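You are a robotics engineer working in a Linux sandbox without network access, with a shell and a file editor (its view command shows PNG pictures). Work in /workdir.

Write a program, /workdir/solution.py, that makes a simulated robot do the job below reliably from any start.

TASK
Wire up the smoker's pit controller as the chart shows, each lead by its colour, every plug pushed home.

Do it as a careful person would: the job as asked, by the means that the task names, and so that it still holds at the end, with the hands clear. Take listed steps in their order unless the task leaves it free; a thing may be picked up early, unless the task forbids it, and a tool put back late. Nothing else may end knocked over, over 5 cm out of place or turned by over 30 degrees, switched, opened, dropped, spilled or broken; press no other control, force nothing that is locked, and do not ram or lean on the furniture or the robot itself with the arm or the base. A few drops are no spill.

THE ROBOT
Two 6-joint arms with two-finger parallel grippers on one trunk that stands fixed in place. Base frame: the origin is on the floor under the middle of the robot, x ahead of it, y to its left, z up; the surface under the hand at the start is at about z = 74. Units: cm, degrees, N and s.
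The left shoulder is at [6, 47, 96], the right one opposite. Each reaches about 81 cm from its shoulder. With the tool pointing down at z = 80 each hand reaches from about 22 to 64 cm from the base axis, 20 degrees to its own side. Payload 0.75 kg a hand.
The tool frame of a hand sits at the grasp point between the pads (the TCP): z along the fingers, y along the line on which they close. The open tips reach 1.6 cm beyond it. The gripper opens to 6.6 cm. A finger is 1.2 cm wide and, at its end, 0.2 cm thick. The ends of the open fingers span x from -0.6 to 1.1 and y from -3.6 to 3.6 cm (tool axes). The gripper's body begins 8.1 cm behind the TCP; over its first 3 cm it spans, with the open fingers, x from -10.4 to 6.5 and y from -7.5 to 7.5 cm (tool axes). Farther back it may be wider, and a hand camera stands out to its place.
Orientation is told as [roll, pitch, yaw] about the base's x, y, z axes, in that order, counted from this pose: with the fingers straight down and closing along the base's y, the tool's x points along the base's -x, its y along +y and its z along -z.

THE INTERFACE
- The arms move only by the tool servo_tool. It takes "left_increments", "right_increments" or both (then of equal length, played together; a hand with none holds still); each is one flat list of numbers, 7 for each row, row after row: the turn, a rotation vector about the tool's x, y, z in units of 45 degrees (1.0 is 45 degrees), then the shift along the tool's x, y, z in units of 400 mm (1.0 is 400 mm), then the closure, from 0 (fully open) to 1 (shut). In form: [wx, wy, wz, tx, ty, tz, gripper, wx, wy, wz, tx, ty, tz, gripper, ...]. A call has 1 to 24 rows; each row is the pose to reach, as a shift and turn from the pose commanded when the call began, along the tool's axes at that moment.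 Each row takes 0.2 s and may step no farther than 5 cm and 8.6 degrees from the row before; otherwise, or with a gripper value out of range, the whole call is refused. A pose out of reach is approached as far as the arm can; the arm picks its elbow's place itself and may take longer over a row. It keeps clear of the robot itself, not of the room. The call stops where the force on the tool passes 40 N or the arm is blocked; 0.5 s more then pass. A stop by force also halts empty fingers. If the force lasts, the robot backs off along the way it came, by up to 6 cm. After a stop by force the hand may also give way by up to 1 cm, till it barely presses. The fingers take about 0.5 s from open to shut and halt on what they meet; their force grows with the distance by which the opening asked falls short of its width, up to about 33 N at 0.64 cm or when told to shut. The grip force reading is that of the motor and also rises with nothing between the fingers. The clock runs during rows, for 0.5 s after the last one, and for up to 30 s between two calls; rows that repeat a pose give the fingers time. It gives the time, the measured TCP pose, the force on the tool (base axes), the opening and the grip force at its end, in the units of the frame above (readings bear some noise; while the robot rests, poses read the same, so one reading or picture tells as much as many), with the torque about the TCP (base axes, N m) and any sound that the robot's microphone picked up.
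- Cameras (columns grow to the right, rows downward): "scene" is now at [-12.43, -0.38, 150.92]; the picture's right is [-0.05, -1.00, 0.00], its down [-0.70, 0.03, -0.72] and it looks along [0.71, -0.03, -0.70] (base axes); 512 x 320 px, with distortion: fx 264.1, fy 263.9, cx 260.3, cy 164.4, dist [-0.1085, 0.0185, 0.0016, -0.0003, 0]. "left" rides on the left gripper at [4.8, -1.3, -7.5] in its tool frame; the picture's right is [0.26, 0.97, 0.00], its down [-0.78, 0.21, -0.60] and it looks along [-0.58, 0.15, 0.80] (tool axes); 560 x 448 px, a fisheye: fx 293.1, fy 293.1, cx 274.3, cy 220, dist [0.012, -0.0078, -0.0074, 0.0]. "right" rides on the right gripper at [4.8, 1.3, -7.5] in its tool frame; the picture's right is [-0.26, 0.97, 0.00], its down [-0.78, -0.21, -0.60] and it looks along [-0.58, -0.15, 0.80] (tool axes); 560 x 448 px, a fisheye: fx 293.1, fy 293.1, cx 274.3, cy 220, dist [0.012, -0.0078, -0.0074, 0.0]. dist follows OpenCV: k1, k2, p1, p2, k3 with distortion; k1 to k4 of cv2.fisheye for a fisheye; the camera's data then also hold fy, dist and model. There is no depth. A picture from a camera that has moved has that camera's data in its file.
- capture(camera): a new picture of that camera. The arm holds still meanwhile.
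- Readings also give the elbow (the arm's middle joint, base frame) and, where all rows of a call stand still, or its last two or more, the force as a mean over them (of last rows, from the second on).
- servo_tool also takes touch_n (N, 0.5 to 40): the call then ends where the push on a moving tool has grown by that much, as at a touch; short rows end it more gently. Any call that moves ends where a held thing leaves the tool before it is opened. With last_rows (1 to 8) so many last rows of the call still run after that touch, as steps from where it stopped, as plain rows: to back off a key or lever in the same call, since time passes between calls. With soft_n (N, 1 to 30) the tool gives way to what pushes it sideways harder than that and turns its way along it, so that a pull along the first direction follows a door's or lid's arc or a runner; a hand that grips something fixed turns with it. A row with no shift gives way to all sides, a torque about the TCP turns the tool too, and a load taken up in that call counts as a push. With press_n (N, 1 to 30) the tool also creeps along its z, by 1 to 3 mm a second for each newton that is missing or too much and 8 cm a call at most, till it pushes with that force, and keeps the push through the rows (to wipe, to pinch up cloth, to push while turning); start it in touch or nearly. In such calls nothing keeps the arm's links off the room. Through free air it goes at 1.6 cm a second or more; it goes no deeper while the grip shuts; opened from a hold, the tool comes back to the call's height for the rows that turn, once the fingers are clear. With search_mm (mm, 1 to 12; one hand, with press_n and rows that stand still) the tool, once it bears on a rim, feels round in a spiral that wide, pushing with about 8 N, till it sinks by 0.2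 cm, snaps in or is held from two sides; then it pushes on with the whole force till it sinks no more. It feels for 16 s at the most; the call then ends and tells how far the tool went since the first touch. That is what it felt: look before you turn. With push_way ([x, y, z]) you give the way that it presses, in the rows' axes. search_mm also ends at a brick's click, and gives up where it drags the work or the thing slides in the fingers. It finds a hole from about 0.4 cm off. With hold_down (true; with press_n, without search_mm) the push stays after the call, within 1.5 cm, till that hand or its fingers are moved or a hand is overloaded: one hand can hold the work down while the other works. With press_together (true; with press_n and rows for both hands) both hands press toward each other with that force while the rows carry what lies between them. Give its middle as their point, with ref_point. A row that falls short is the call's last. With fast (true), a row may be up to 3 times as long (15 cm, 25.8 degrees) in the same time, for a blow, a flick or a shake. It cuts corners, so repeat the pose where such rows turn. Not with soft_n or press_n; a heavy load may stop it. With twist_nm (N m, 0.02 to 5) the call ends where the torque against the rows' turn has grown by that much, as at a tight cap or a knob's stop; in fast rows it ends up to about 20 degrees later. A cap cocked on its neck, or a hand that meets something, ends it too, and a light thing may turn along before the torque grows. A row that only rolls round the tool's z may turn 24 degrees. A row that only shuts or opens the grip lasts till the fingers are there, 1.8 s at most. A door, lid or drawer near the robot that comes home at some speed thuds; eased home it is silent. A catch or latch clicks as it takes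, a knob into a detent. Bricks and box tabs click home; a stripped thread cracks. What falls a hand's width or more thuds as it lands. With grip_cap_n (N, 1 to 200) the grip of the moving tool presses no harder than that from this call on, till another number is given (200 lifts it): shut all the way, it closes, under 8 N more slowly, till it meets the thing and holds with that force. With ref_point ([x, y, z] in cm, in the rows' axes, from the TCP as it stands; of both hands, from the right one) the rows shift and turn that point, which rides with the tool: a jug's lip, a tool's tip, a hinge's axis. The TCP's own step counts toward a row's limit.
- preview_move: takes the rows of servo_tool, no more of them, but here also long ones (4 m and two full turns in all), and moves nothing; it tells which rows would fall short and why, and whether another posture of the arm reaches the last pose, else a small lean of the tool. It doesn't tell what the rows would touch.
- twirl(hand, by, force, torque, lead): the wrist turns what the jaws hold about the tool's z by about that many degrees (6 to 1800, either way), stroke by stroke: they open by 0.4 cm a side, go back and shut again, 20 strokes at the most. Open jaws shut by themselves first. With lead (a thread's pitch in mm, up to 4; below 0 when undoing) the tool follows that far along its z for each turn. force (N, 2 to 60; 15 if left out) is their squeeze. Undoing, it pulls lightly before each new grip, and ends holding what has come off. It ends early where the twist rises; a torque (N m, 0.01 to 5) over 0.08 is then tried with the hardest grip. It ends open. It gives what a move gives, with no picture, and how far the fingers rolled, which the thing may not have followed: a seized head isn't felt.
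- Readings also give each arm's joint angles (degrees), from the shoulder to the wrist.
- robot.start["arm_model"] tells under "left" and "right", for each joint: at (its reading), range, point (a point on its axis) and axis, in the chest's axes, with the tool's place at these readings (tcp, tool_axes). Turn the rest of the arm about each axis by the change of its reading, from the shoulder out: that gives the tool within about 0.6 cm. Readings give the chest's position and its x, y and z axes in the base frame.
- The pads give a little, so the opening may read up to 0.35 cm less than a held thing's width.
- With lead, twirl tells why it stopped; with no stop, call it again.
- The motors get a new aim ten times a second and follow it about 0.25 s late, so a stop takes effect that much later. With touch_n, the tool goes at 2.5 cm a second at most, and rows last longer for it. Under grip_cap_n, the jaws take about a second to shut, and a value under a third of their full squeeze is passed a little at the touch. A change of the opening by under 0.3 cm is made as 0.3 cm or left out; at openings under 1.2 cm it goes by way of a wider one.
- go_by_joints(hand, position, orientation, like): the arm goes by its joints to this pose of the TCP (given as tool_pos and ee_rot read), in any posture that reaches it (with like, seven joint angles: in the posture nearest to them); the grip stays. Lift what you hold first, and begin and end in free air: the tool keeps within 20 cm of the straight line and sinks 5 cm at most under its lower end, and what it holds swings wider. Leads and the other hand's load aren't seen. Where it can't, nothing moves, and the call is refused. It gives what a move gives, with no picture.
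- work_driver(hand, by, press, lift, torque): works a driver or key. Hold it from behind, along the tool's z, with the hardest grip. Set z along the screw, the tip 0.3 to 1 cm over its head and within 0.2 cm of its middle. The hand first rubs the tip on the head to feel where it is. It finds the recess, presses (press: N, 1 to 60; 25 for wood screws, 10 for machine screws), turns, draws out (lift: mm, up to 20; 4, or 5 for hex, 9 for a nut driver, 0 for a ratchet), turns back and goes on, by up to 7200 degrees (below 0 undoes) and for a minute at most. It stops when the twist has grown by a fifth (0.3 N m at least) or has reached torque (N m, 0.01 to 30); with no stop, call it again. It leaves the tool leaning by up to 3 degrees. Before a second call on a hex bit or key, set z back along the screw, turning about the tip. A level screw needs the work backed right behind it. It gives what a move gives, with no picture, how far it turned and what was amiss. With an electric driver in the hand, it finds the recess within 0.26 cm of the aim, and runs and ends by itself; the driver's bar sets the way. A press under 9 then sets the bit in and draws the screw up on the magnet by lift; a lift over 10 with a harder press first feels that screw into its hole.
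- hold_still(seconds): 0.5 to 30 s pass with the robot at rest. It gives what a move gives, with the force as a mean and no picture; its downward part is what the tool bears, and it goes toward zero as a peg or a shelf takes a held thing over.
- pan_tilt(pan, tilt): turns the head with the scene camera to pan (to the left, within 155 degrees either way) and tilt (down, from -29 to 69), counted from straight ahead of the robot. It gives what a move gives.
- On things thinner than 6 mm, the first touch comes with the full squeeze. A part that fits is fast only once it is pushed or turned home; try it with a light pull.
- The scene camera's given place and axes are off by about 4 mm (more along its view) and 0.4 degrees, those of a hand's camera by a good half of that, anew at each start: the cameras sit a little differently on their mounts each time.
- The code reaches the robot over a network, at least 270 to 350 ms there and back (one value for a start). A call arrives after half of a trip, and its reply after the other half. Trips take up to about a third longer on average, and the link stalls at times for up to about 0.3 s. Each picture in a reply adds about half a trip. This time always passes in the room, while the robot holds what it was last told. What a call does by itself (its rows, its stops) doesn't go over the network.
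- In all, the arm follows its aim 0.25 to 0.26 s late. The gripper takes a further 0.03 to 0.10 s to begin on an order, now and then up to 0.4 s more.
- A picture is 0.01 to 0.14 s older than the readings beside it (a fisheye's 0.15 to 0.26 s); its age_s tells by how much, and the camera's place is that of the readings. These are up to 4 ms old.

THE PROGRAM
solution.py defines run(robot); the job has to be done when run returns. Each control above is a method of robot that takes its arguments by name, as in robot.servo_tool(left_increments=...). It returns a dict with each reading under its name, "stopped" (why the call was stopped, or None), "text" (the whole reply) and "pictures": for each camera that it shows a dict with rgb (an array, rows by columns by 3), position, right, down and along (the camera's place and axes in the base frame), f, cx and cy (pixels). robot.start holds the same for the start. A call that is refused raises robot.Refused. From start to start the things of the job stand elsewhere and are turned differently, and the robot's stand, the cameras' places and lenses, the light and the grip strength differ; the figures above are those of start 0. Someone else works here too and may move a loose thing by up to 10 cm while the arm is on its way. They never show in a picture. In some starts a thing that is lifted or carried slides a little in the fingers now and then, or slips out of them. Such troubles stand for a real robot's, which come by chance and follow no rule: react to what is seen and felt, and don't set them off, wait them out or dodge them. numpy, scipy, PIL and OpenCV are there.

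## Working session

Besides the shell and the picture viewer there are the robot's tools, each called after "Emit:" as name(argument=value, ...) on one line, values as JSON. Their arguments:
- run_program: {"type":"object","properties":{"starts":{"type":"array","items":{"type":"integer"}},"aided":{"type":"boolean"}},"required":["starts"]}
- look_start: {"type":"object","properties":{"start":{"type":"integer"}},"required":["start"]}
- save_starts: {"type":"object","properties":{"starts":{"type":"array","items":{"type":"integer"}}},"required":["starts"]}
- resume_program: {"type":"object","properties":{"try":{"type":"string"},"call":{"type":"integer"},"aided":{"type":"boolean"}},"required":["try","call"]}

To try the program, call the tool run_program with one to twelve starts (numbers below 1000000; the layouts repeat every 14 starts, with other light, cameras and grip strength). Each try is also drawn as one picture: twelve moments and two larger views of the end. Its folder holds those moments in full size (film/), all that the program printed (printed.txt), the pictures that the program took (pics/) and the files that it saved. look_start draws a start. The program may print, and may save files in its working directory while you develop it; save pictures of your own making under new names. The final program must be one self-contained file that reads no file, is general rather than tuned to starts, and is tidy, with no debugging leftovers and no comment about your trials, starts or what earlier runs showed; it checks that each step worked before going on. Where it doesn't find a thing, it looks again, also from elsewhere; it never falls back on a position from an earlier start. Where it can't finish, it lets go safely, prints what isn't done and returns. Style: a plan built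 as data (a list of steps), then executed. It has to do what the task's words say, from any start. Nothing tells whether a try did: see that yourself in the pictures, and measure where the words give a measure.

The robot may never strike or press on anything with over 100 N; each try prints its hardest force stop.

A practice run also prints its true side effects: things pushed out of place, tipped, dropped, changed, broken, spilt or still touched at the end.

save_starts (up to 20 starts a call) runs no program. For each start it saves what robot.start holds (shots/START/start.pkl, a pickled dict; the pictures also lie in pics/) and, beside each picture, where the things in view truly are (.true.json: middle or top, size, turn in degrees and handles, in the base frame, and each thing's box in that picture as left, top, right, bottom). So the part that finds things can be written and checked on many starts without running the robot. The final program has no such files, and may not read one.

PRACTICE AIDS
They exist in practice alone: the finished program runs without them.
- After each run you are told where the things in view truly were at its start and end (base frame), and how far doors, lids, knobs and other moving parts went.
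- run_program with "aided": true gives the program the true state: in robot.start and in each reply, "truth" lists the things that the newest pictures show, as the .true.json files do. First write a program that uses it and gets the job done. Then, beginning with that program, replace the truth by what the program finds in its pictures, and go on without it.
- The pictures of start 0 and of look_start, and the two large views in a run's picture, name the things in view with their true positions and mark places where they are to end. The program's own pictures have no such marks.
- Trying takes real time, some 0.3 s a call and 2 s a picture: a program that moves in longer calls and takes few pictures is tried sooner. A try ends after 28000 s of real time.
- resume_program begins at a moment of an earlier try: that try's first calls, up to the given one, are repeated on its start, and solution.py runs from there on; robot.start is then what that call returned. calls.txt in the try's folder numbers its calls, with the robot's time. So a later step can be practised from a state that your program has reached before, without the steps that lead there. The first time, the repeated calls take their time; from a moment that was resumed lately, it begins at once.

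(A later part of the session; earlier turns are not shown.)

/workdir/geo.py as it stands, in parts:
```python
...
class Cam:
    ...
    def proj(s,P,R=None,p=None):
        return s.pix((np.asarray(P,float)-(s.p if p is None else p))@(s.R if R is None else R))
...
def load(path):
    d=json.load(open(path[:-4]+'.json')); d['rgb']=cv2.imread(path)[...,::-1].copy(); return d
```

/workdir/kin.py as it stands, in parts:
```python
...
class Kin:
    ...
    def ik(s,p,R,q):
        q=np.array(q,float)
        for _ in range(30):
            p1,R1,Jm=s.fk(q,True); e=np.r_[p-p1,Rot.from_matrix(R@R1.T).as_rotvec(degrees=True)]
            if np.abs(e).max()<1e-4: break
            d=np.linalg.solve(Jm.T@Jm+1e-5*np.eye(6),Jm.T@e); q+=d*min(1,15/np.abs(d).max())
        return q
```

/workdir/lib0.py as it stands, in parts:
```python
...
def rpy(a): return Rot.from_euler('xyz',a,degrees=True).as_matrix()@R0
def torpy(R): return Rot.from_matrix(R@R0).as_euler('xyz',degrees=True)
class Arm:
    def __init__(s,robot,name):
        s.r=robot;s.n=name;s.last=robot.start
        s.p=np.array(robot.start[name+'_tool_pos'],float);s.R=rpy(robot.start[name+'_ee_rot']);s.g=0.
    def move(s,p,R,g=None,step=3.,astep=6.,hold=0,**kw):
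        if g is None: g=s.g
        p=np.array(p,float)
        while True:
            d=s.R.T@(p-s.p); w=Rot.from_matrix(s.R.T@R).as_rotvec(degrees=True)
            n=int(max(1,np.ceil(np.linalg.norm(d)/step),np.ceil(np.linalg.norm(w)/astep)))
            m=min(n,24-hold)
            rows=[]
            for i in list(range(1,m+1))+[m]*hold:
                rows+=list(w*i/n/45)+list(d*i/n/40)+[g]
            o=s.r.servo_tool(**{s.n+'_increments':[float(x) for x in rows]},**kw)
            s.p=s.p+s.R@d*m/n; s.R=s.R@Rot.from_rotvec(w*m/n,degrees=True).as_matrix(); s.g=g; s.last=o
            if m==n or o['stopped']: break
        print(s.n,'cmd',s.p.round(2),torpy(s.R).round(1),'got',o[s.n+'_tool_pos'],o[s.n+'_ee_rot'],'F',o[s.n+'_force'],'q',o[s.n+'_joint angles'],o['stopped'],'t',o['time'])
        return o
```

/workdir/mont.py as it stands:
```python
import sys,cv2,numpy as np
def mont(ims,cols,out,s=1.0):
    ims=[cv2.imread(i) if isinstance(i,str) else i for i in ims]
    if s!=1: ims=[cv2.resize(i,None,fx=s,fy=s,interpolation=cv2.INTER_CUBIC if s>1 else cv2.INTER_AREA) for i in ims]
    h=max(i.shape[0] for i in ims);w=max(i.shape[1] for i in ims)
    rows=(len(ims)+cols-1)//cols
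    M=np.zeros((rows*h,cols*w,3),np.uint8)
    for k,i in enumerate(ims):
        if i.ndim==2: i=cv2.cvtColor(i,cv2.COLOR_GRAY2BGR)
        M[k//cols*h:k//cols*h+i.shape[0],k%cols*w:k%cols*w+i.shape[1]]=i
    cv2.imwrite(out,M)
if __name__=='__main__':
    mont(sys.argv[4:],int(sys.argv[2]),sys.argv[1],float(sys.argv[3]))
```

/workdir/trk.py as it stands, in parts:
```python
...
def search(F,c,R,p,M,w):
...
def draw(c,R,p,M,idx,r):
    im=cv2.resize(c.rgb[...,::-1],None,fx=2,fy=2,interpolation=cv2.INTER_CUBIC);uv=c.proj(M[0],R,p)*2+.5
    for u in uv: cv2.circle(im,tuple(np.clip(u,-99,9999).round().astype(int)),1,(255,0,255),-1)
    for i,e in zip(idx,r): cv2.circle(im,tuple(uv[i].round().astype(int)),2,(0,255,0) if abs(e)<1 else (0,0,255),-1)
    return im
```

```bash
cd /workdir; cat > an3.py <<'EOF'
from trk import *; from kin import *; from lib0 import rpy,torpy
np.set_printoptions(suppress=True,precision=2,linewidth=200)
print(pickle.load(open('runs/004_start0/log.pkl','rb'))[0].keys())
for s in (3,2,1,0):
    st=pickle.load(open(f'shots/{s}/start.pkl','rb'));K={n:Kin(st,n) for n in ('left','right')};MT={}
    for n in K:
        c=Cam(st['pictures'][n]);MT[n]=(K[n].R.T@c.R,K[n].R.T@(c.p-K[n].tcp)); print(s,n,MT[n][1],MT[n][0].T.ravel().round(3),c.f,c.c,c.k.round(4)*100)
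poses,m=pickle.load(open('ba2.pkl','rb'))
O=np.array([54.2,5.0,78.5])
for f in sorted(poses,key=lambda f:'right' in f):
    n='left' if 'left' in f else 'right';c=Cam(load(f));Rc,pc=MT[n]
    R=c.R@Rc.T;p=c.p-R@pc;q=K[n].ik(p,R,[40,30,90,-20,40,60])
    Rt=poses[f][0]@Rc.T;pt=poses[f][1]*1.012+O-Rt@pc
    qt=K[n].ik(pt,Rt,q)
    print(n[0],p.round(0),torpy(R)[1:].round(0),'dp',(pt-p).round(1),'dR',Rot.from_matrix(Rt@R.T).as_rotvec(degrees=True).round(1),'dq',(qt-q).round(1))
EOF
python3 an3.py
```

```text
dict_keys(['stopped', 'text', 'taken', 'truth', 'pictures'])
3 left [ 4.73 -1.31 -7.55] [ 0.26  0.97  0.   -0.78  0.21 -0.6  -0.58  0.15  0.8 ] [293.1 293.1] [274.3 220. ] [ 1.2  -0.78 -0.74  0.  ]
3 right [ 4.73  1.23 -7.5 ] [-0.26  0.97  0.   -0.78 -0.2  -0.6  -0.58 -0.15  0.8 ] [293.1 293.1] [274.3 220. ] [ 1.2  -0.78 -0.74  0.  ]
2 left [ 4.79 -1.18 -7.56] [ 0.26  0.97 -0.   -0.78  0.2  -0.6  -0.58  0.15  0.8 ] [293.1 293.1] [274.3 220. ] [ 1.2  -0.78 -0.74  0.  ]
2 right [ 4.78  1.35 -7.5 ] [-0.26  0.97 -0.   -0.78 -0.21 -0.6  -0.58 -0.15  0.8 ] [293.1 293.1] [274.3 220. ] [ 1.2  -0.78 -0.74  0.  ]
1 left [ 4.83 -1.27 -7.54] [ 0.26  0.97  0.   -0.78  0.21 -0.6  -0.58  0.15  0.8 ] [293.1 293.1] [274.3 220. ] [ 1.2  -0.78 -0.74  0.  ]
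1 right [ 4.84  1.25 -7.51] [-0.26  0.97  0.   -0.78 -0.21 -0.6  -0.58 -0.15  0.8 ] [293.1 293.1] [274.3 220. ] [ 1.2  -0.78 -0.74  0.  ]
0 left [ 4.85 -1.27 -7.55] [ 0.26  0.97  0.   -0.78  0.21 -0.6  -0.58  0.15  0.8 ] [293.1 293.1] [274.3 220. ] [ 1.2  -0.78 -0.74  0.  ]
0 right [ 4.84  1.26 -7.51] [-0.26  0.97  0.   -0.78 -0.2  -0.6  -0.58 -0.15  0.8 ] [293.1 293.1] [274.3 220. ] [ 1.2  -0.78 -0.74  0.  ]
l [42. 36. 85.] [-26.   1.] dp [-0.3  0.3  0.5] dR [-1.2 -0.2  2. ] dq [-0.5 -1.4  0.7  1.4  0.2  0.4]
l [48. 30. 83.] [-30.   1.] dp [-0.1  0.4  0.5] dR [-1.4  0.5  1.7] dq [-0.7 -1.1  0.3  3.6  0.2 -2. ]
l [48. 20. 83.] [-30.   0.] dp [-0.1  0.3  0.5] dR [-1.6  1.   1.3] dq [-0.8 -1.1  0.4  3.4 -0.1 -1.9]
l [48. 10. 82.] [-30.   0.] dp [-0.3  0.2  0.4] dR [-1.5  0.6  1.2] dq [-0.3 -1.2  1.1  1.4 -0.4  0.5]
l [44.  8. 80.] [-10.  -0.] dp [-0.1  0.   0.6] dR [-1.5  0.5  1.1] dq [-0.4 -1.2  1.   1.4 -0.6  0.2]
l [46.  2. 82.] [-35.   0.] dp [-0.4  0.2  0.3] dR [-1.4  0.8  1. ] dq [-0.  -1.3  1.4  1.1 -0.5  0.9]
l [50. 36. 81.] [-28.   1.] dp [-0.2  0.4  0.5] dR [-1.1 -0.3  2. ] dq [-0.5 -1.1  0.8  0.6 -0.1  1.2]
l [42. 33. 82.] [-24.  10.] dp [-0.2  0.3  0.4] dR [-1.1 -0.1  1.8] dq [-0.4 -1.1  0.7  1.2 -0.1  0.6]
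l [38. 38. 86.] [-20. -15.] dp [-0.   0.4  0.6] dR [-1.2 -0.4  1.9] dq [-1.1 -1.4  0.4  1.6  0.4 -0.4]
l [50. 26. 81.] [-28.   0.] dp [-0.1  0.3  0.5] dR [-1.5  0.7  1.5] dq [-0.7 -1.   0.4  3.2  0.1 -1.7]
l [42. 23. 81.] [-24.  10.] dp [-0.2  0.2  0.5] dR [-1.3  0.8  1.6] dq [-0.5 -1.2  0.3  2.7  0.4 -1. ]
l [38. 29. 86.] [-19. -15.] dp [-0.1  0.3  0.5] dR [-1.5 -0.1  1.5] dq [-0.8 -1.3  0.7  1.8 -0.3 -0.5]
l [50. 16. 82.] [-28.   0.] dp [-0.2  0.3  0.5] dR [-1.5  0.8  1.3] dq [-0.5 -1.1  0.7  2.2 -0.2 -0.5]
l [42. 13. 81.] [-25.   9.] dp [-0.3  0.2  0.4] dR [-1.5  0.4  1. ] dq [-0.2 -1.4  1.4  1.  -0.9  0.6]
l [38. 19. 85.] [-19. -15.] dp [-0.1  0.2  0.6] dR [-1.5  0.5  1.5] dq [-0.6 -1.4  0.6  1.9  0.  -0.3]
l [50.  8. 81.] [-28.   0.] dp [-0.2  0.1  0.5] dR [-1.5  0.8  1.1] dq [-0.3 -1.1  0.9  1.7 -0.3  0.1]
l [42.  5. 80.] [-25.   9.] dp [-0.4  0.   0.4] dR [-1.3  0.5  1.1] dq [-0.  -1.1  1.1  1.  -0.5  0.9]
l [38. 11. 85.] [-19. -15.] dp [-0.3  0.2  0.5] dR [-1.4  0.3  1.3] dq [-0.2 -1.4  1.1  1.  -0.6  0.8]
l [46.  5. 83.] [-25.  18.] dp [-0.3 -0.   0.5] dR [-1.4  0.8  1. ] dq [-0.2 -1.2  1.   1.5 -0.4  0.5]
l [46.  5. 80.] [-25.  18.] dp [-0.3 -0.   0.4] dR [-1.4  0.6  1.1] dq [-0.1 -1.   0.9  1.3 -0.4  0.7]
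l [46.  5. 79.] [-25.  18.] dp [-0.3 -0.   0.3] dR [-1.3  0.6  1.2] dq [-0.1 -1.   0.9  1.2 -0.4  0.8]
l [46.  5. 79.] [-25.  18.] dp [-0.2  0.1  0.4] dR [-1.4  0.5  0.3] dq [-0.3 -1.4  1.8  1.1 -1.3  0.1]
l [46.  6. 82.] [-25.  17.] dp [-0.4 -0.2  0.5] dR [-1.3  0.9  1.8] dq [ 0.  -0.7 -0.   1.6  0.6  1. ]
l [48. 14. 80.] [-24.  -0.] dp [-0.2  0.2  0.5] dR [-1.5  0.4  1.3] dq [-0.4 -1.2  1.1  1.4 -0.6  0.4]
l [50. 14. 79.] [-25.   0.] dp [-0.2  0.2  0.5] dR [-1.5  0.6  1.3] dq [-0.4 -1.1  0.9  1.7 -0.4  0.1]
r [ 42. -25.  84.] [-25.  -1.] dp [-0.2 -0.7  0.3] dR [ 2.7  1.7 -4.6] dq [-1.5 -1.1  0.5  4.8  0.2 -0.5]
r [ 48. -28.  82.] [-30.  -0.] dp [-0.1 -1.   0.2] dR [ 2.5  1.5 -4.6] dq [-1.6 -0.9  0.4  5.1  0.3 -0.9]
r [48. -5. 82.] [-35.  -0.] dp [-0.1 -0.8  0.2] dR [ 2.8  3.2 -3.5] dq [-1.3 -1.2  0.7  4.9  0.1 -0.1]
r [42. -8. 79.] [-9.  0.] dp [-0.2 -0.2  0.5] dR [ 2.7  2.5 -3.5] dq [-1.3 -1.1  0.9  4.2 -0.1  0.1]
r [ 35. -10.  91.] [-24.   0.] dp [-0.3 -0.3  0.4] dR [ 2.5  3.2 -3.7] dq [-1.2 -1.1 -0.2  4.6  0.8  0.2]
r [ 50. -26.  81.] [-30.  -1.] dp [-0.  -1.   0.1] dR [ 2.7  1.5 -4.6] dq [-1.6 -0.8  0.4  4.9  0.1 -0.7]
r [ 42. -29.  81.] [-24.  10.] dp [-0.2 -0.9 -0. ] dR [ 2.5 -0.4 -4.7] dq [-1.2 -0.9  2.  -2.3 -2.1  6.5]
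r [ 37. -23.  85.] [-19. -14.] dp [-0.4 -0.4  0.2] dR [ 2.7  1.9 -4.1] dq [-1.4 -1.2  0.7  4.2 -0.   0. ]
r [ 50. -14.  82.] [-30.  -0.] dp [ 0.  -0.8  0.2] dR [ 2.9  2.8 -3.9] dq [-1.6 -0.8  0.1  5.6  0.5 -1.3]
r [ 42. -17.  81.] [-24.  10.] dp [ 0.1 -0.7  0.2] dR [ 2.7  1.9 -4. ] dq [-1.6 -1.   0.8  4.5 -0.6 -0.6]
r [ 38. -11.  86.] [-20. -15.] dp [-0.4 -0.4  0.3] dR [ 2.7  2.8 -3.4] dq [-1.3 -1.3  0.8  4.3 -0.1  0. ]
r [50. -3. 81.] [-30.  -0.] dp [-0.1 -0.5  0.2] dR [ 2.9  3.2 -3.2] dq [-1.3 -1.1  0.7  4.6  0.2  0.2]
r [42. -6. 81.] [-24.  10.] dp [-0.1 -0.5  0.4] dR [ 2.6  2.8 -3.8] dq [-1.3 -1.1  0.6  4.6  0.1 -0. ]
r [38.  0. 86.] [-20. -15.] dp [-0.4 -0.3  0.5] dR [ 2.6  3.5 -2.7] dq [-1.2 -1.4  0.8  4.4  0.   0.5]
```

```bash
cd /workdir
python3 -c "
import cv2
from mont import mont
ims=[]
for n,(x,y) in (('left',(186,131)),('left',(364,175)),('right',(190,180)),('right',(369,136))):
  for s in range(12):
    im=cv2.imread(f'shots/{s}/pics/000_{n}.png')[y-20:y+20,x-20:x+20]
    im=cv2.resize(im,None,fx=4,fy=4,interpolation=cv2.INTER_CUBIC); cv2.drawMarker(im,(80,80),(0,255,0),cv2.MARKER_CROSS,10); ims.append(im)
mont(ims,12,'v/a.png')"
```

```text
(no output)
```

View /workdir/v/a.png

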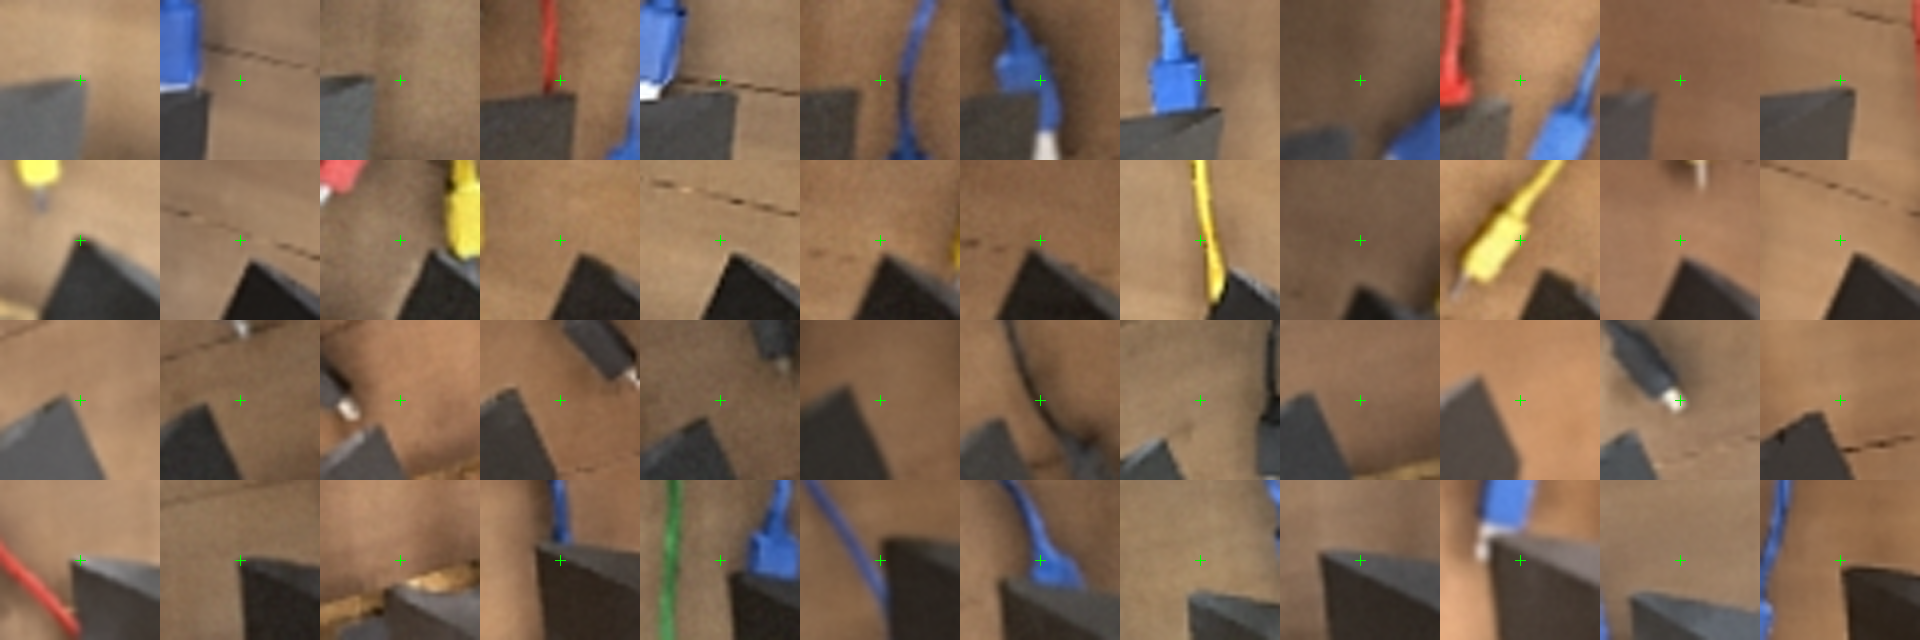

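```bash
cd /workdir; sed -i 's/^        print(s.n,.*$/        LOG.append((s.n,s.p.copy(),s.R.copy(),{k:v for k,v in o.items() if k not in ("pictures","truth")}))/; s/^class Arm:/LOG=[]\nclass Arm:/' lib0.py; cat lib0.py > solution.py; cat >> solution.py <<'EOF'
def run(robot):
    L=Arm(robot,'left');Rr=Arm(robot,'right')
    for A,s in ((L,1),(Rr,-1)):
        A.move([36,40*s,90],rpy([0,25,0]))
        for g in (0,.25,.5,.65,.8):
            A.move(A.p,A.R,g=g,hold=3); robot.capture(camera=A.n)
    n0=len(LOG)
    L.move([48,10,84],rpy([0,-28,0]))
    for i in range(4): L.move(L.p,L.R)
    for d,n in (([0,0,.15],14),([0,0,-.15],16),([0,.15,0],10),([0,-.15,0],12),([-.2,0,0],10),([.2,0,0],16)):
        for i in range(n): L.move(L.p+d,L.R)
        L.move(L.p,L.R,hold=15)
    pickle.dump(LOG,open('log.pkl','wb'))
EOF
```

```text
(no output)
```

Emit:
run_program(starts=[3], aided=true)

```text
start 3: the program ran to its end; ended at 145 s after 111 calls; force stops 0; side effects: none; picture: runs/006_start3/film.png
truly, at the start (base frame, cm): yellow lead middle [28.6, 25.5, 74.3]; yellow plug middle [37.1, 35.5, 74.6], turned -63.0 degrees; yellow plug middle [41.6, 26.6, 74.6], turned -63.0 degrees; red lead middle [33.1, 6.9, 74.3]; red plug middle [45.0, 11.8, 74.6], turned -91.0 degrees; red plug middle [45.0, 1.8, 74.6], turned -91.0 degrees; blue lead middle [32.8, 0.7, 74.4]; blue plug middle [45.1, 5.4, 74.6], turned -94.0 degrees; blue plug middle [44.6, -4.6, 74.6], turned -88.0 degrees; green lead middle [30.1, -13.5, 74.3]; green plug middle [37.2, -2.4, 74.7], turned -57.0 degrees; green plug middle [42.9, -10.6, 74.6], turned -55.0 degrees; black lead middle [31.5, -36.7, 74.3]; black plug middle [41.2, -28.2, 74.6], turned -72.0 degrees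; black plug middle [44.3, -37.7, 74.6], turned -72.0 degrees
truly, at the end (base frame, cm): yellow lead middle [28.6, 25.5, 74.3]; yellow plug middle [37.1, 35.5, 74.6], turned -63.0 degrees; yellow plug middle [41.6, 26.6, 74.6], turned -63.0 degrees; red lead middle [33.1, 6.9, 74.3]; red plug middle [45.0, 11.8, 74.6], turned -91.0 degrees; red plug middle [45.0, 1.8, 74.6], turned -91.0 degrees; blue lead middle [32.8, 0.7, 74.4]; blue plug middle [45.1, 5.4, 74.6], turned -94.0 degrees; blue plug middle [44.6, -4.6, 74.6], turned -88.0 degrees; green lead middle [30.1, -13.5, 74.3]; green plug middle [37.2, -2.4, 74.7], turned -57.0 degrees; green plug middle [42.9, -10.6, 74.6], turned -55.0 degrees; black lead middle [31.5, -36.7, 74.3]; black plug middle [41.2, -28.2, 74.6], turned -72.0 degrees; black plug middle [44.3, -37.7, 74.6], turned -72.0 degrees; wiring chart middle [76.4, 0.5, 91.8], turned -89.0 degrees
```

```bash
cd /workdir; python3 -c "import matplotlib" 2>&1; cat > plot.py <<'EOF'
import numpy as np, cv2
COL=[(255,0,0),(0,0,255),(0,160,0),(200,0,200),(0,160,200),(0,0,0)]
def plot(series,title,W=600,H=230):
    im=np.full((H,W,3),255,np.uint8);a=np.concatenate(series);lo,hi=np.nanmin(a),np.nanmax(a);hi+=1e-6
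    for v in np.linspace(lo,hi,5):
        y=int(H-15-(v-lo)/(hi-lo)*(H-35));cv2.line(im,(45,y),(W,y),(220,220,220));cv2.putText(im,'%.2f'%v,(0,y+4),0,.38,(0,0,0))
    for s,c in zip(series,COL):
        P=np.c_[45+np.arange(len(s))*(W-50)/max(1,len(s)-1),H-15-(np.array(s)-lo)/(hi-lo)*(H-35)].astype(np.int32)
        cv2.polylines(im,[P],False,c,1,cv2.LINE_AA)
        for p in P: cv2.circle(im,tuple(p),1,c,-1)
    cv2.putText(im,title,(50,13),0,.45,(0,0,0));return im
EOF
cat > an4.py <<'EOF'
from kin import *; from lib0 import rpy,torpy; import pickle
from plot import plot; from mont import mont
st=pickle.load(open('shots/3/start.pkl','rb'));K=Kin(st,'left')
L=pickle.load(open('runs/006_start3/log.pkl','rb'))[12:]
q=np.array([np.array(o['left_joint angles'])[J] for _,_,_,o in L]);qc=np.array([K.ik(p,R,qq) for (_,p,R,o),qq in zip(L,q)])
P=np.array([o['left_tool_pos'] for *_,o in L]);Pc=np.array([l[1] for l in L]);F=np.array([o['left_force'] for *_,o in L])
mont([plot([qc[:,j],q[:,j]],'q%d cmd(blue) read(red)'%j) for j in range(6)]+[plot([Pc[:,j],P[:,j]],'xyz'[j]) for j in range(3)]+[plot(list(F.T),'F'),plot(list((qc-q).T),'lag')],3,'v/a.png')
print([l[3]['time'] for l in L[:8]])
EOF
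python3 an4.py
```

```text
Traceback (most recent call last):
  File "<string>", line 1, in <module>
    import matplotlib
ModuleNotFoundError: No module named 'matplotlib'
[32.5, 33.6, 34.7, 35.8, 36.9, 37.9, 39.0, 40.0]
```

View /workdir/v/a.png

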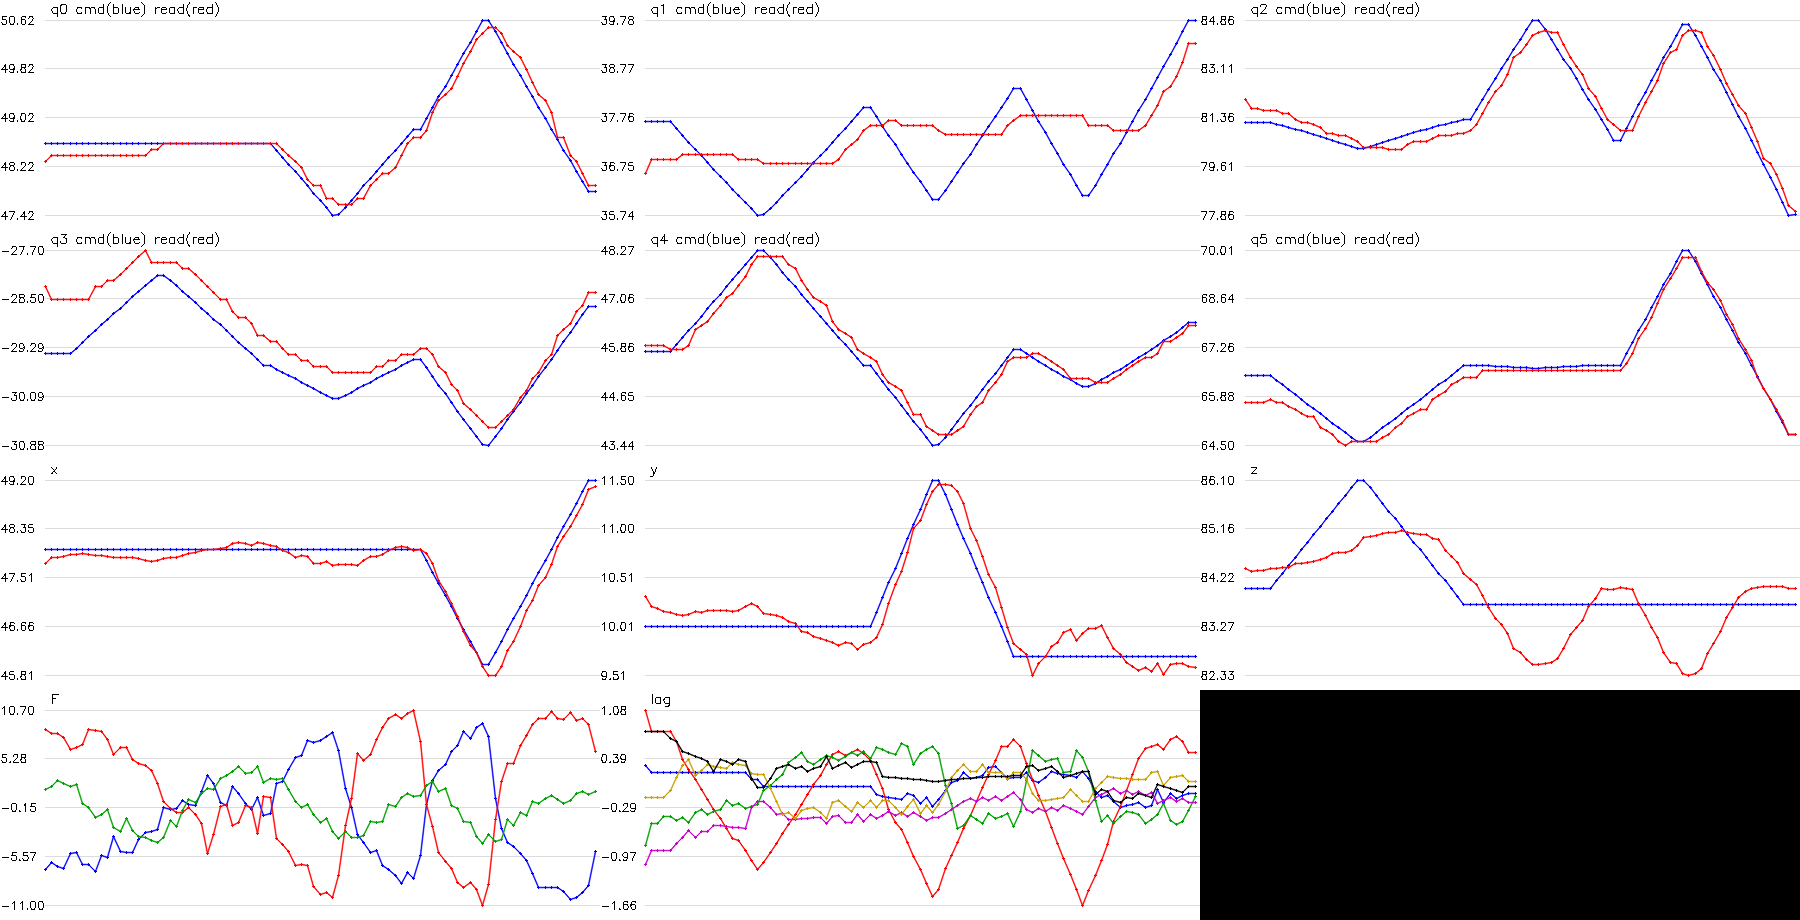

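```bash
cd /workdir; cat >> an4.py <<'EOF'
T=np.array([o['left_torque'] for *_,o in L])
tau=[]
for qq,f,t in zip(q,F,T):
    Jm=K.fk(qq,True)[2]; tau.append(Jm[:3].T@f*180/np.pi/100+Jm[3:].T@t)
tau=np.array(tau);lag=qc-q
for j in range(6):
    A=np.c_[lag[35:,j],np.ones(len(q)-35)];c=np.linalg.lstsq(A,tau[35:,j],rcond=None)[0];print(j,c.round(3),(A@c-tau[35:,j]).std().round(3),tau[:,j].min().round(2),tau[:,j].max().round(2))
mont([plot([tau[:,j],-lag[:,j]],'tau%d'%j) for j in range(6)],3,'v/a.png')
EOF
python3 an4.py; P=runs/006_start3/pics; python3 mont.py v/b.png 3 1.0 $(ls $P/*left.png | tail -5| sed -n '1p;3p;5p') $(ls $P/*right.png | tail -5| sed -n '1p;3p;5p'); python3 -c "
import pickle
for l in pickle.load(open('runs/006_start3/log.pkl','rb'))[:12]: print(l[0],l[3][l[0]+'_opening'],l[3][l[0]+'_grip_force'],end='; ')"
```

```text
[32.5, 33.6, 34.7, 35.8, 36.9, 37.9, 39.0, 40.0]
0 [-0.837 -0.135] 0.704 -1.39 1.31
1 [-0.041  0.313] 1.259 -2.54 2.53
2 [-6.456  0.354] 0.972 -3.42 4.25
3 [1.628 0.476] 0.176 -0.41 0.5
4 [6.72  0.367] 0.851 -2.26 2.38
5 [ 0.138 -0.016] 0.044 -0.1 0.09
left 6.6 0.1; left 6.6 0.1; left 5.02 0.2; left 3.3 0.1; left 2.31 0.0; left 1.29 0.0; right 6.6 0.0; right 6.6 0.0; right 5.02 0.1; right 3.3 0.1; right 2.31 0.2; right 1.29 0.1; 
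```

View /workdir/v/b.png

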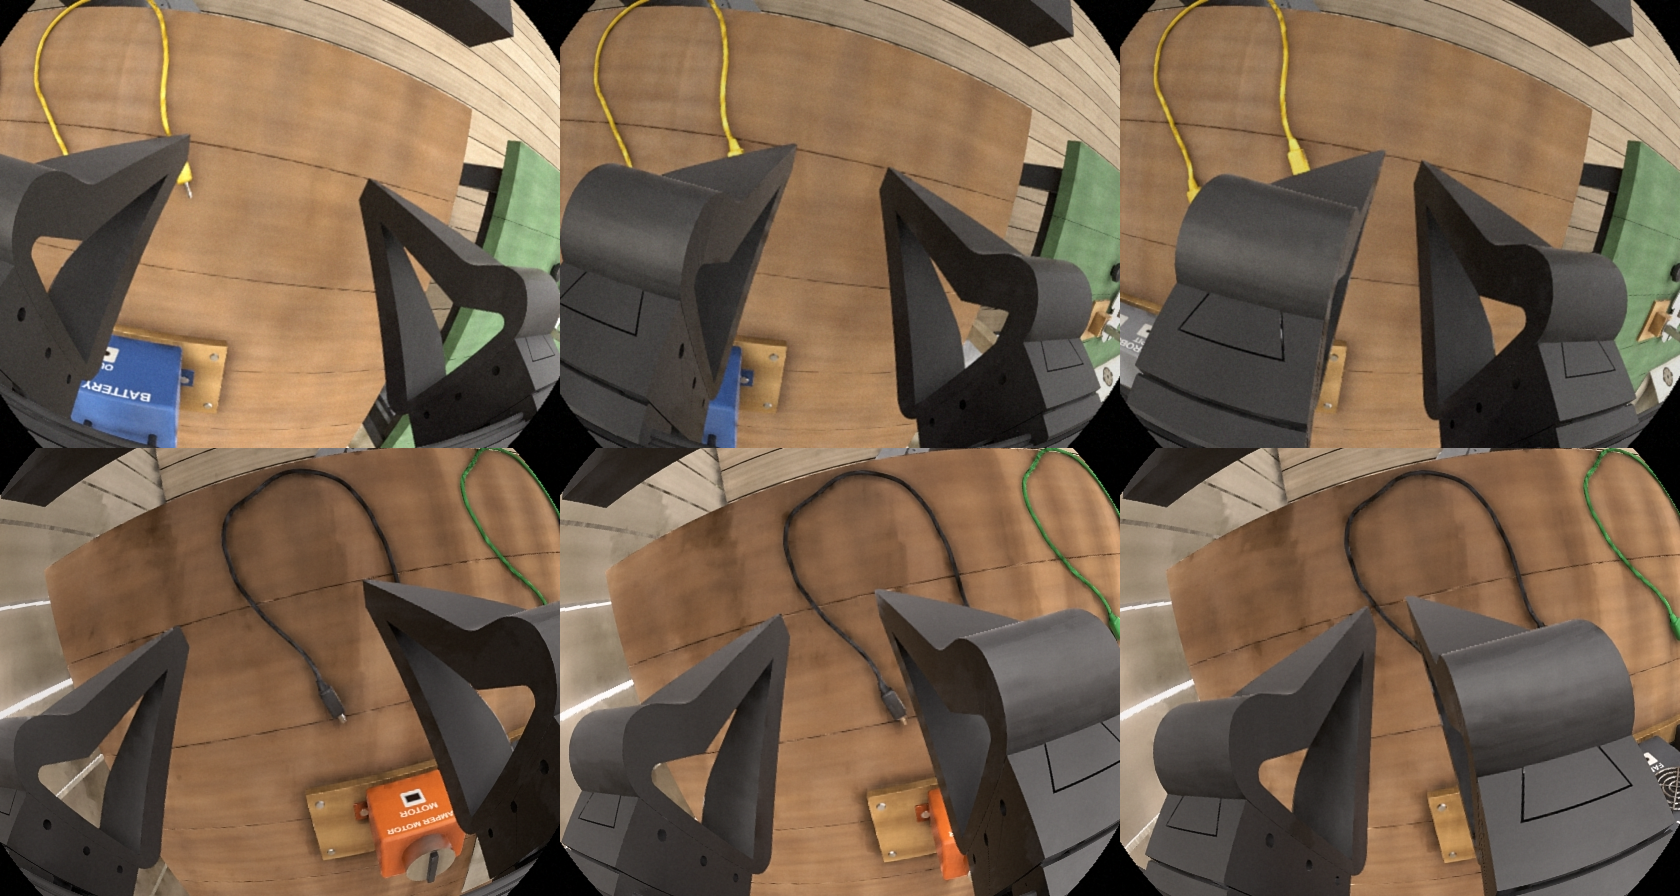

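```bash
cd /workdir; cat > fing0.py <<'EOF'
from trk import *; from kin import *
from scipy.optimize import least_squares
from mont import mont
import glob
np.set_printoptions(suppress=True,precision=2,linewidth=200)
def mount(n):
    s=1 if n=='left' else -1
    a=np.radians(15*s);t=np.radians(36.7)
    right=np.array([np.sin(a),np.cos(a),0]);b=np.array([-np.cos(a),np.sin(a),0])
    return np.c_[right,b*np.cos(t)-np.array([0,0,np.sin(t)]),b*np.sin(t)+np.array([0,0,np.cos(t)])],np.array([4.8,-1.27*s,-7.52])
print(mount('left')[0].T.round(3))
for s in range(4):
    st=pickle.load(open(f'shots/{s}/start.pkl','rb'));k=Kin(st,'left');c=Cam(st['pictures']['left']);print(Rot.from_matrix(mount('left')[0].T@k.R.T@c.R).as_rotvec(degrees=True))
c=Cam(load('shots/3/pics/000_left.png'));R,p=mount('left');op=np.array([6.6,3.3,1.29])
def tri(uv,sg=1):
    return least_squares(lambda X:(c.proj((X+np.outer(op/2,[0,1,0]))*[1,sg,1],R,p)-uv).ravel(),[0,0,0.]).x
for nm,uv in dict(B=[(369,180),(329,169),(302,162)],A=[(360,197),(321,188),(294,183)],C=[(388,405),(339,408),(305,410)],D=[(462,261),(423,250),(392,244)],E=[(522,270),(474,258),(436,249)]).items(): print(nm,tri(np.array(uv,float)))
print('Bnear',tri(np.array([(189,135),(236,145),(264,151.)]),-1))
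EOF
python3 fing0.py
```

```text
[[ 0.26  0.97  0.  ]
 [-0.77  0.21 -0.6 ]
 [-0.58  0.15  0.8 ]]
[ 0.05 -0.1   0.11]
[ 0.09 -0.15  0.13]
[ 0.06 -0.08  0.18]
[ 0.1  -0.12  0.06]
B [0.79 0.17 1.8 ]
A [-0.03  0.14  1.78]
C [-2.68  0.93 -5.16]
D [ 1.08  2.14 -2.32]
E [ 2.77  1.18 -4.56]
Bnear [ 0.83 -0.08  1.82]
```

```bash
cd /workdir; cat > fing1.py <<'EOF'
exec(open('fing0.py').read().split("print(mount")[0])
D=[]
for n in ('left','right'):
    for f,o in zip(sorted(glob.glob(f'runs/006_start3/pics/*{n}.png'))[1:],(6.6,5.02,3.3,2.31,1.29)): D.append((f,n,3,o))
    for s in range(14): D.append((f'shots/{s}/pics/000_{n}.png',n,s,6.6))
D+=[('runs/004_start0/pics/061_left.png','left',0,3.96),('runs/004_start0/pics/063_left.png','left',0,3.96)]
G=sorted(set((n,s) for f,n,s,o in D));C=[Cam(load(d[0])) for d in D]
Fs=[np.log(cv2.GaussianBlur(c.rgb[...,0].astype(np.float32),(0,0),.7)+40)/.35 for c in C]
g0=np.array([-.05,.05,1.8, .8,.05,1.8, -2.2,.05,-4., .85,.15,1.75, 1.05,1.7,-1.5])
def pts(g,o):
    A,B,Cc,B2,Dd=g.reshape(5,3)+[0,o/2,0];P=[];N=[];T=[]
    for a,b,n,k,t0 in ((A,Cc,[-1,0,0],14,.03),(B2,Dd,[1,1,0],9,.06),(A,B,[0,-.3,1],3,.25)):
        for t in np.linspace(t0,1-t0,k): P.append(a+(b-a)*t);N.append(n);T.append(b-a)
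    return [np.vstack([v,np.array(v)*[1,-1,1]]) for v in (P,T,N)]
def cam(x,n,s):
    d=x[15:].reshape(-1,6)[G.index((n,s))];R,p=mount(n);return Rot.from_rotvec(d[3:],degrees=True).as_matrix()@R,p+d[:3]
x=np.r_[g0,np.zeros(6*len(G))]
for w in (16,12,8,5,3,2,2):
    obs=[]
    for (f,n,s,o),c,F in zip(D,C,Fs):
        P,T,N=pts(x[:15],o);T/=np.linalg.norm(T,axis=1,keepdims=True)
        R,p=cam(x,n,s);N=N*1.
        ok,q,nn=search(F[None],c,R,p,(P,T,N,np.zeros(len(P),int)),w)
        if o<2.5: ok&=(P[:,1]*p[1]<0)|(np.arange(len(P))%26>=14)|(np.arange(len(P))%26<3)
        obs.append((ok,q,nn))
    def res(x):
        r=[((c.proj(pts(x[:15],o)[0],*cam(x,n,s))-q)*nn).sum(1)[ok]/.5 for (f,n,s,o),c,(ok,q,nn) in zip(D,C,obs)]
        return np.concatenate(r)
    L=1/np.r_[np.full(15,.15),np.tile([.15]*3+[.15]*3,len(G))]**2;x0=np.r_[g0,np.zeros(6*len(G))]
    for it in range(2):
        r=res(x);Jm=np.array([(res(x+e*1e-3)-r)/1e-3 for e in np.eye(len(x))]).T;W=1/(1+(r/w*1.5)**2)**2
        x-=np.linalg.solve(Jm.T@(W[:,None]*Jm)+np.diag(L),Jm.T@(W*r)+L*(x-x0))
    print(w,np.median(np.abs(r)).round(2),len(r),x[:15])
d=x[15:].reshape(-1,6);print(d.mean(0),d.std(0));print({g:d[G.index(g)] for g in G if g[1] in(0,3)})
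pickle.dump((x,G),open('fing1.pkl','wb'))
ims=[]
for i in (0,2,4,12,21,32):
    f,n,s,o=D[i];P=pts(x[:15],o)[0];ok,q,nn=obs[i];r=((C[i].proj(P,*cam(x,n,s))-q)*nn).sum(1)
    ims.append(draw(C[i],*cam(x,n,s),[P],np.flatnonzero(ok),r[ok])[200:800,100:1020])
mont(ims,3,'v/a.png',.65)
EOF
time python3 fing1.py
```

```text
16 3.98 1669 [-0.15  0.03  1.92  0.05 -0.02  1.77 -1.62  0.32 -3.39  0.83  0.46  1.37  1.42  3.94 -5.71]
12 1.27 1504 [-0.14  0.02  1.67  0.39 -0.06  1.49 -2.14  0.55 -4.24  0.51  0.26  2.9   1.13  1.86 -1.58]
8 0.86 1670 [-0.13  0.01  1.63  0.55 -0.04  1.56 -2.08  0.55 -3.9   0.81  0.04  1.93  0.75  2.75 -1.13]
5 0.65 1608 [-0.14  0.    1.63  0.82 -0.02  1.6  -2.12  0.55 -4.    0.67  0.27  1.97  1.11  2.11 -1.16]
3 0.42 1605 [-0.16  0.    1.63  0.81  0.01  1.65 -2.14  0.55 -3.96  0.72  0.28  1.81  1.49  1.5  -1.55]
2 0.28 1606 [-0.16 -0.    1.63  0.81  0.01  1.66 -2.15  0.55 -3.96  0.76  0.22  1.76  1.45  1.52 -1.48]
2 0.26 1614 [-0.16 -0.    1.63  0.81  0.02  1.66 -2.15  0.55 -3.96  0.78  0.2   1.75  1.45  1.53 -1.48]
[-0.01  0.    0.01 -0.01  0.   -0.03] [0.15 0.12 0.2  0.11 0.05 0.1 ]
{('left', 0): array([-0.05,  0.  , -0.38, -0.2 , -0.04,  0.02]), ('left', 3): array([-0.04, -0.14, -0.17, -0.18,  0.07,  0.15]), ('right', 0): array([ 0.03, -0.12, -0.13,  0.11,  0.04, -0.12]), ('right', 3): array([-0.2 ,  0.05,  0.04,  0.14,  0.03, -0.17])}
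real	0m22.508s
user	0m23.781s
sys	0m0.224s
```

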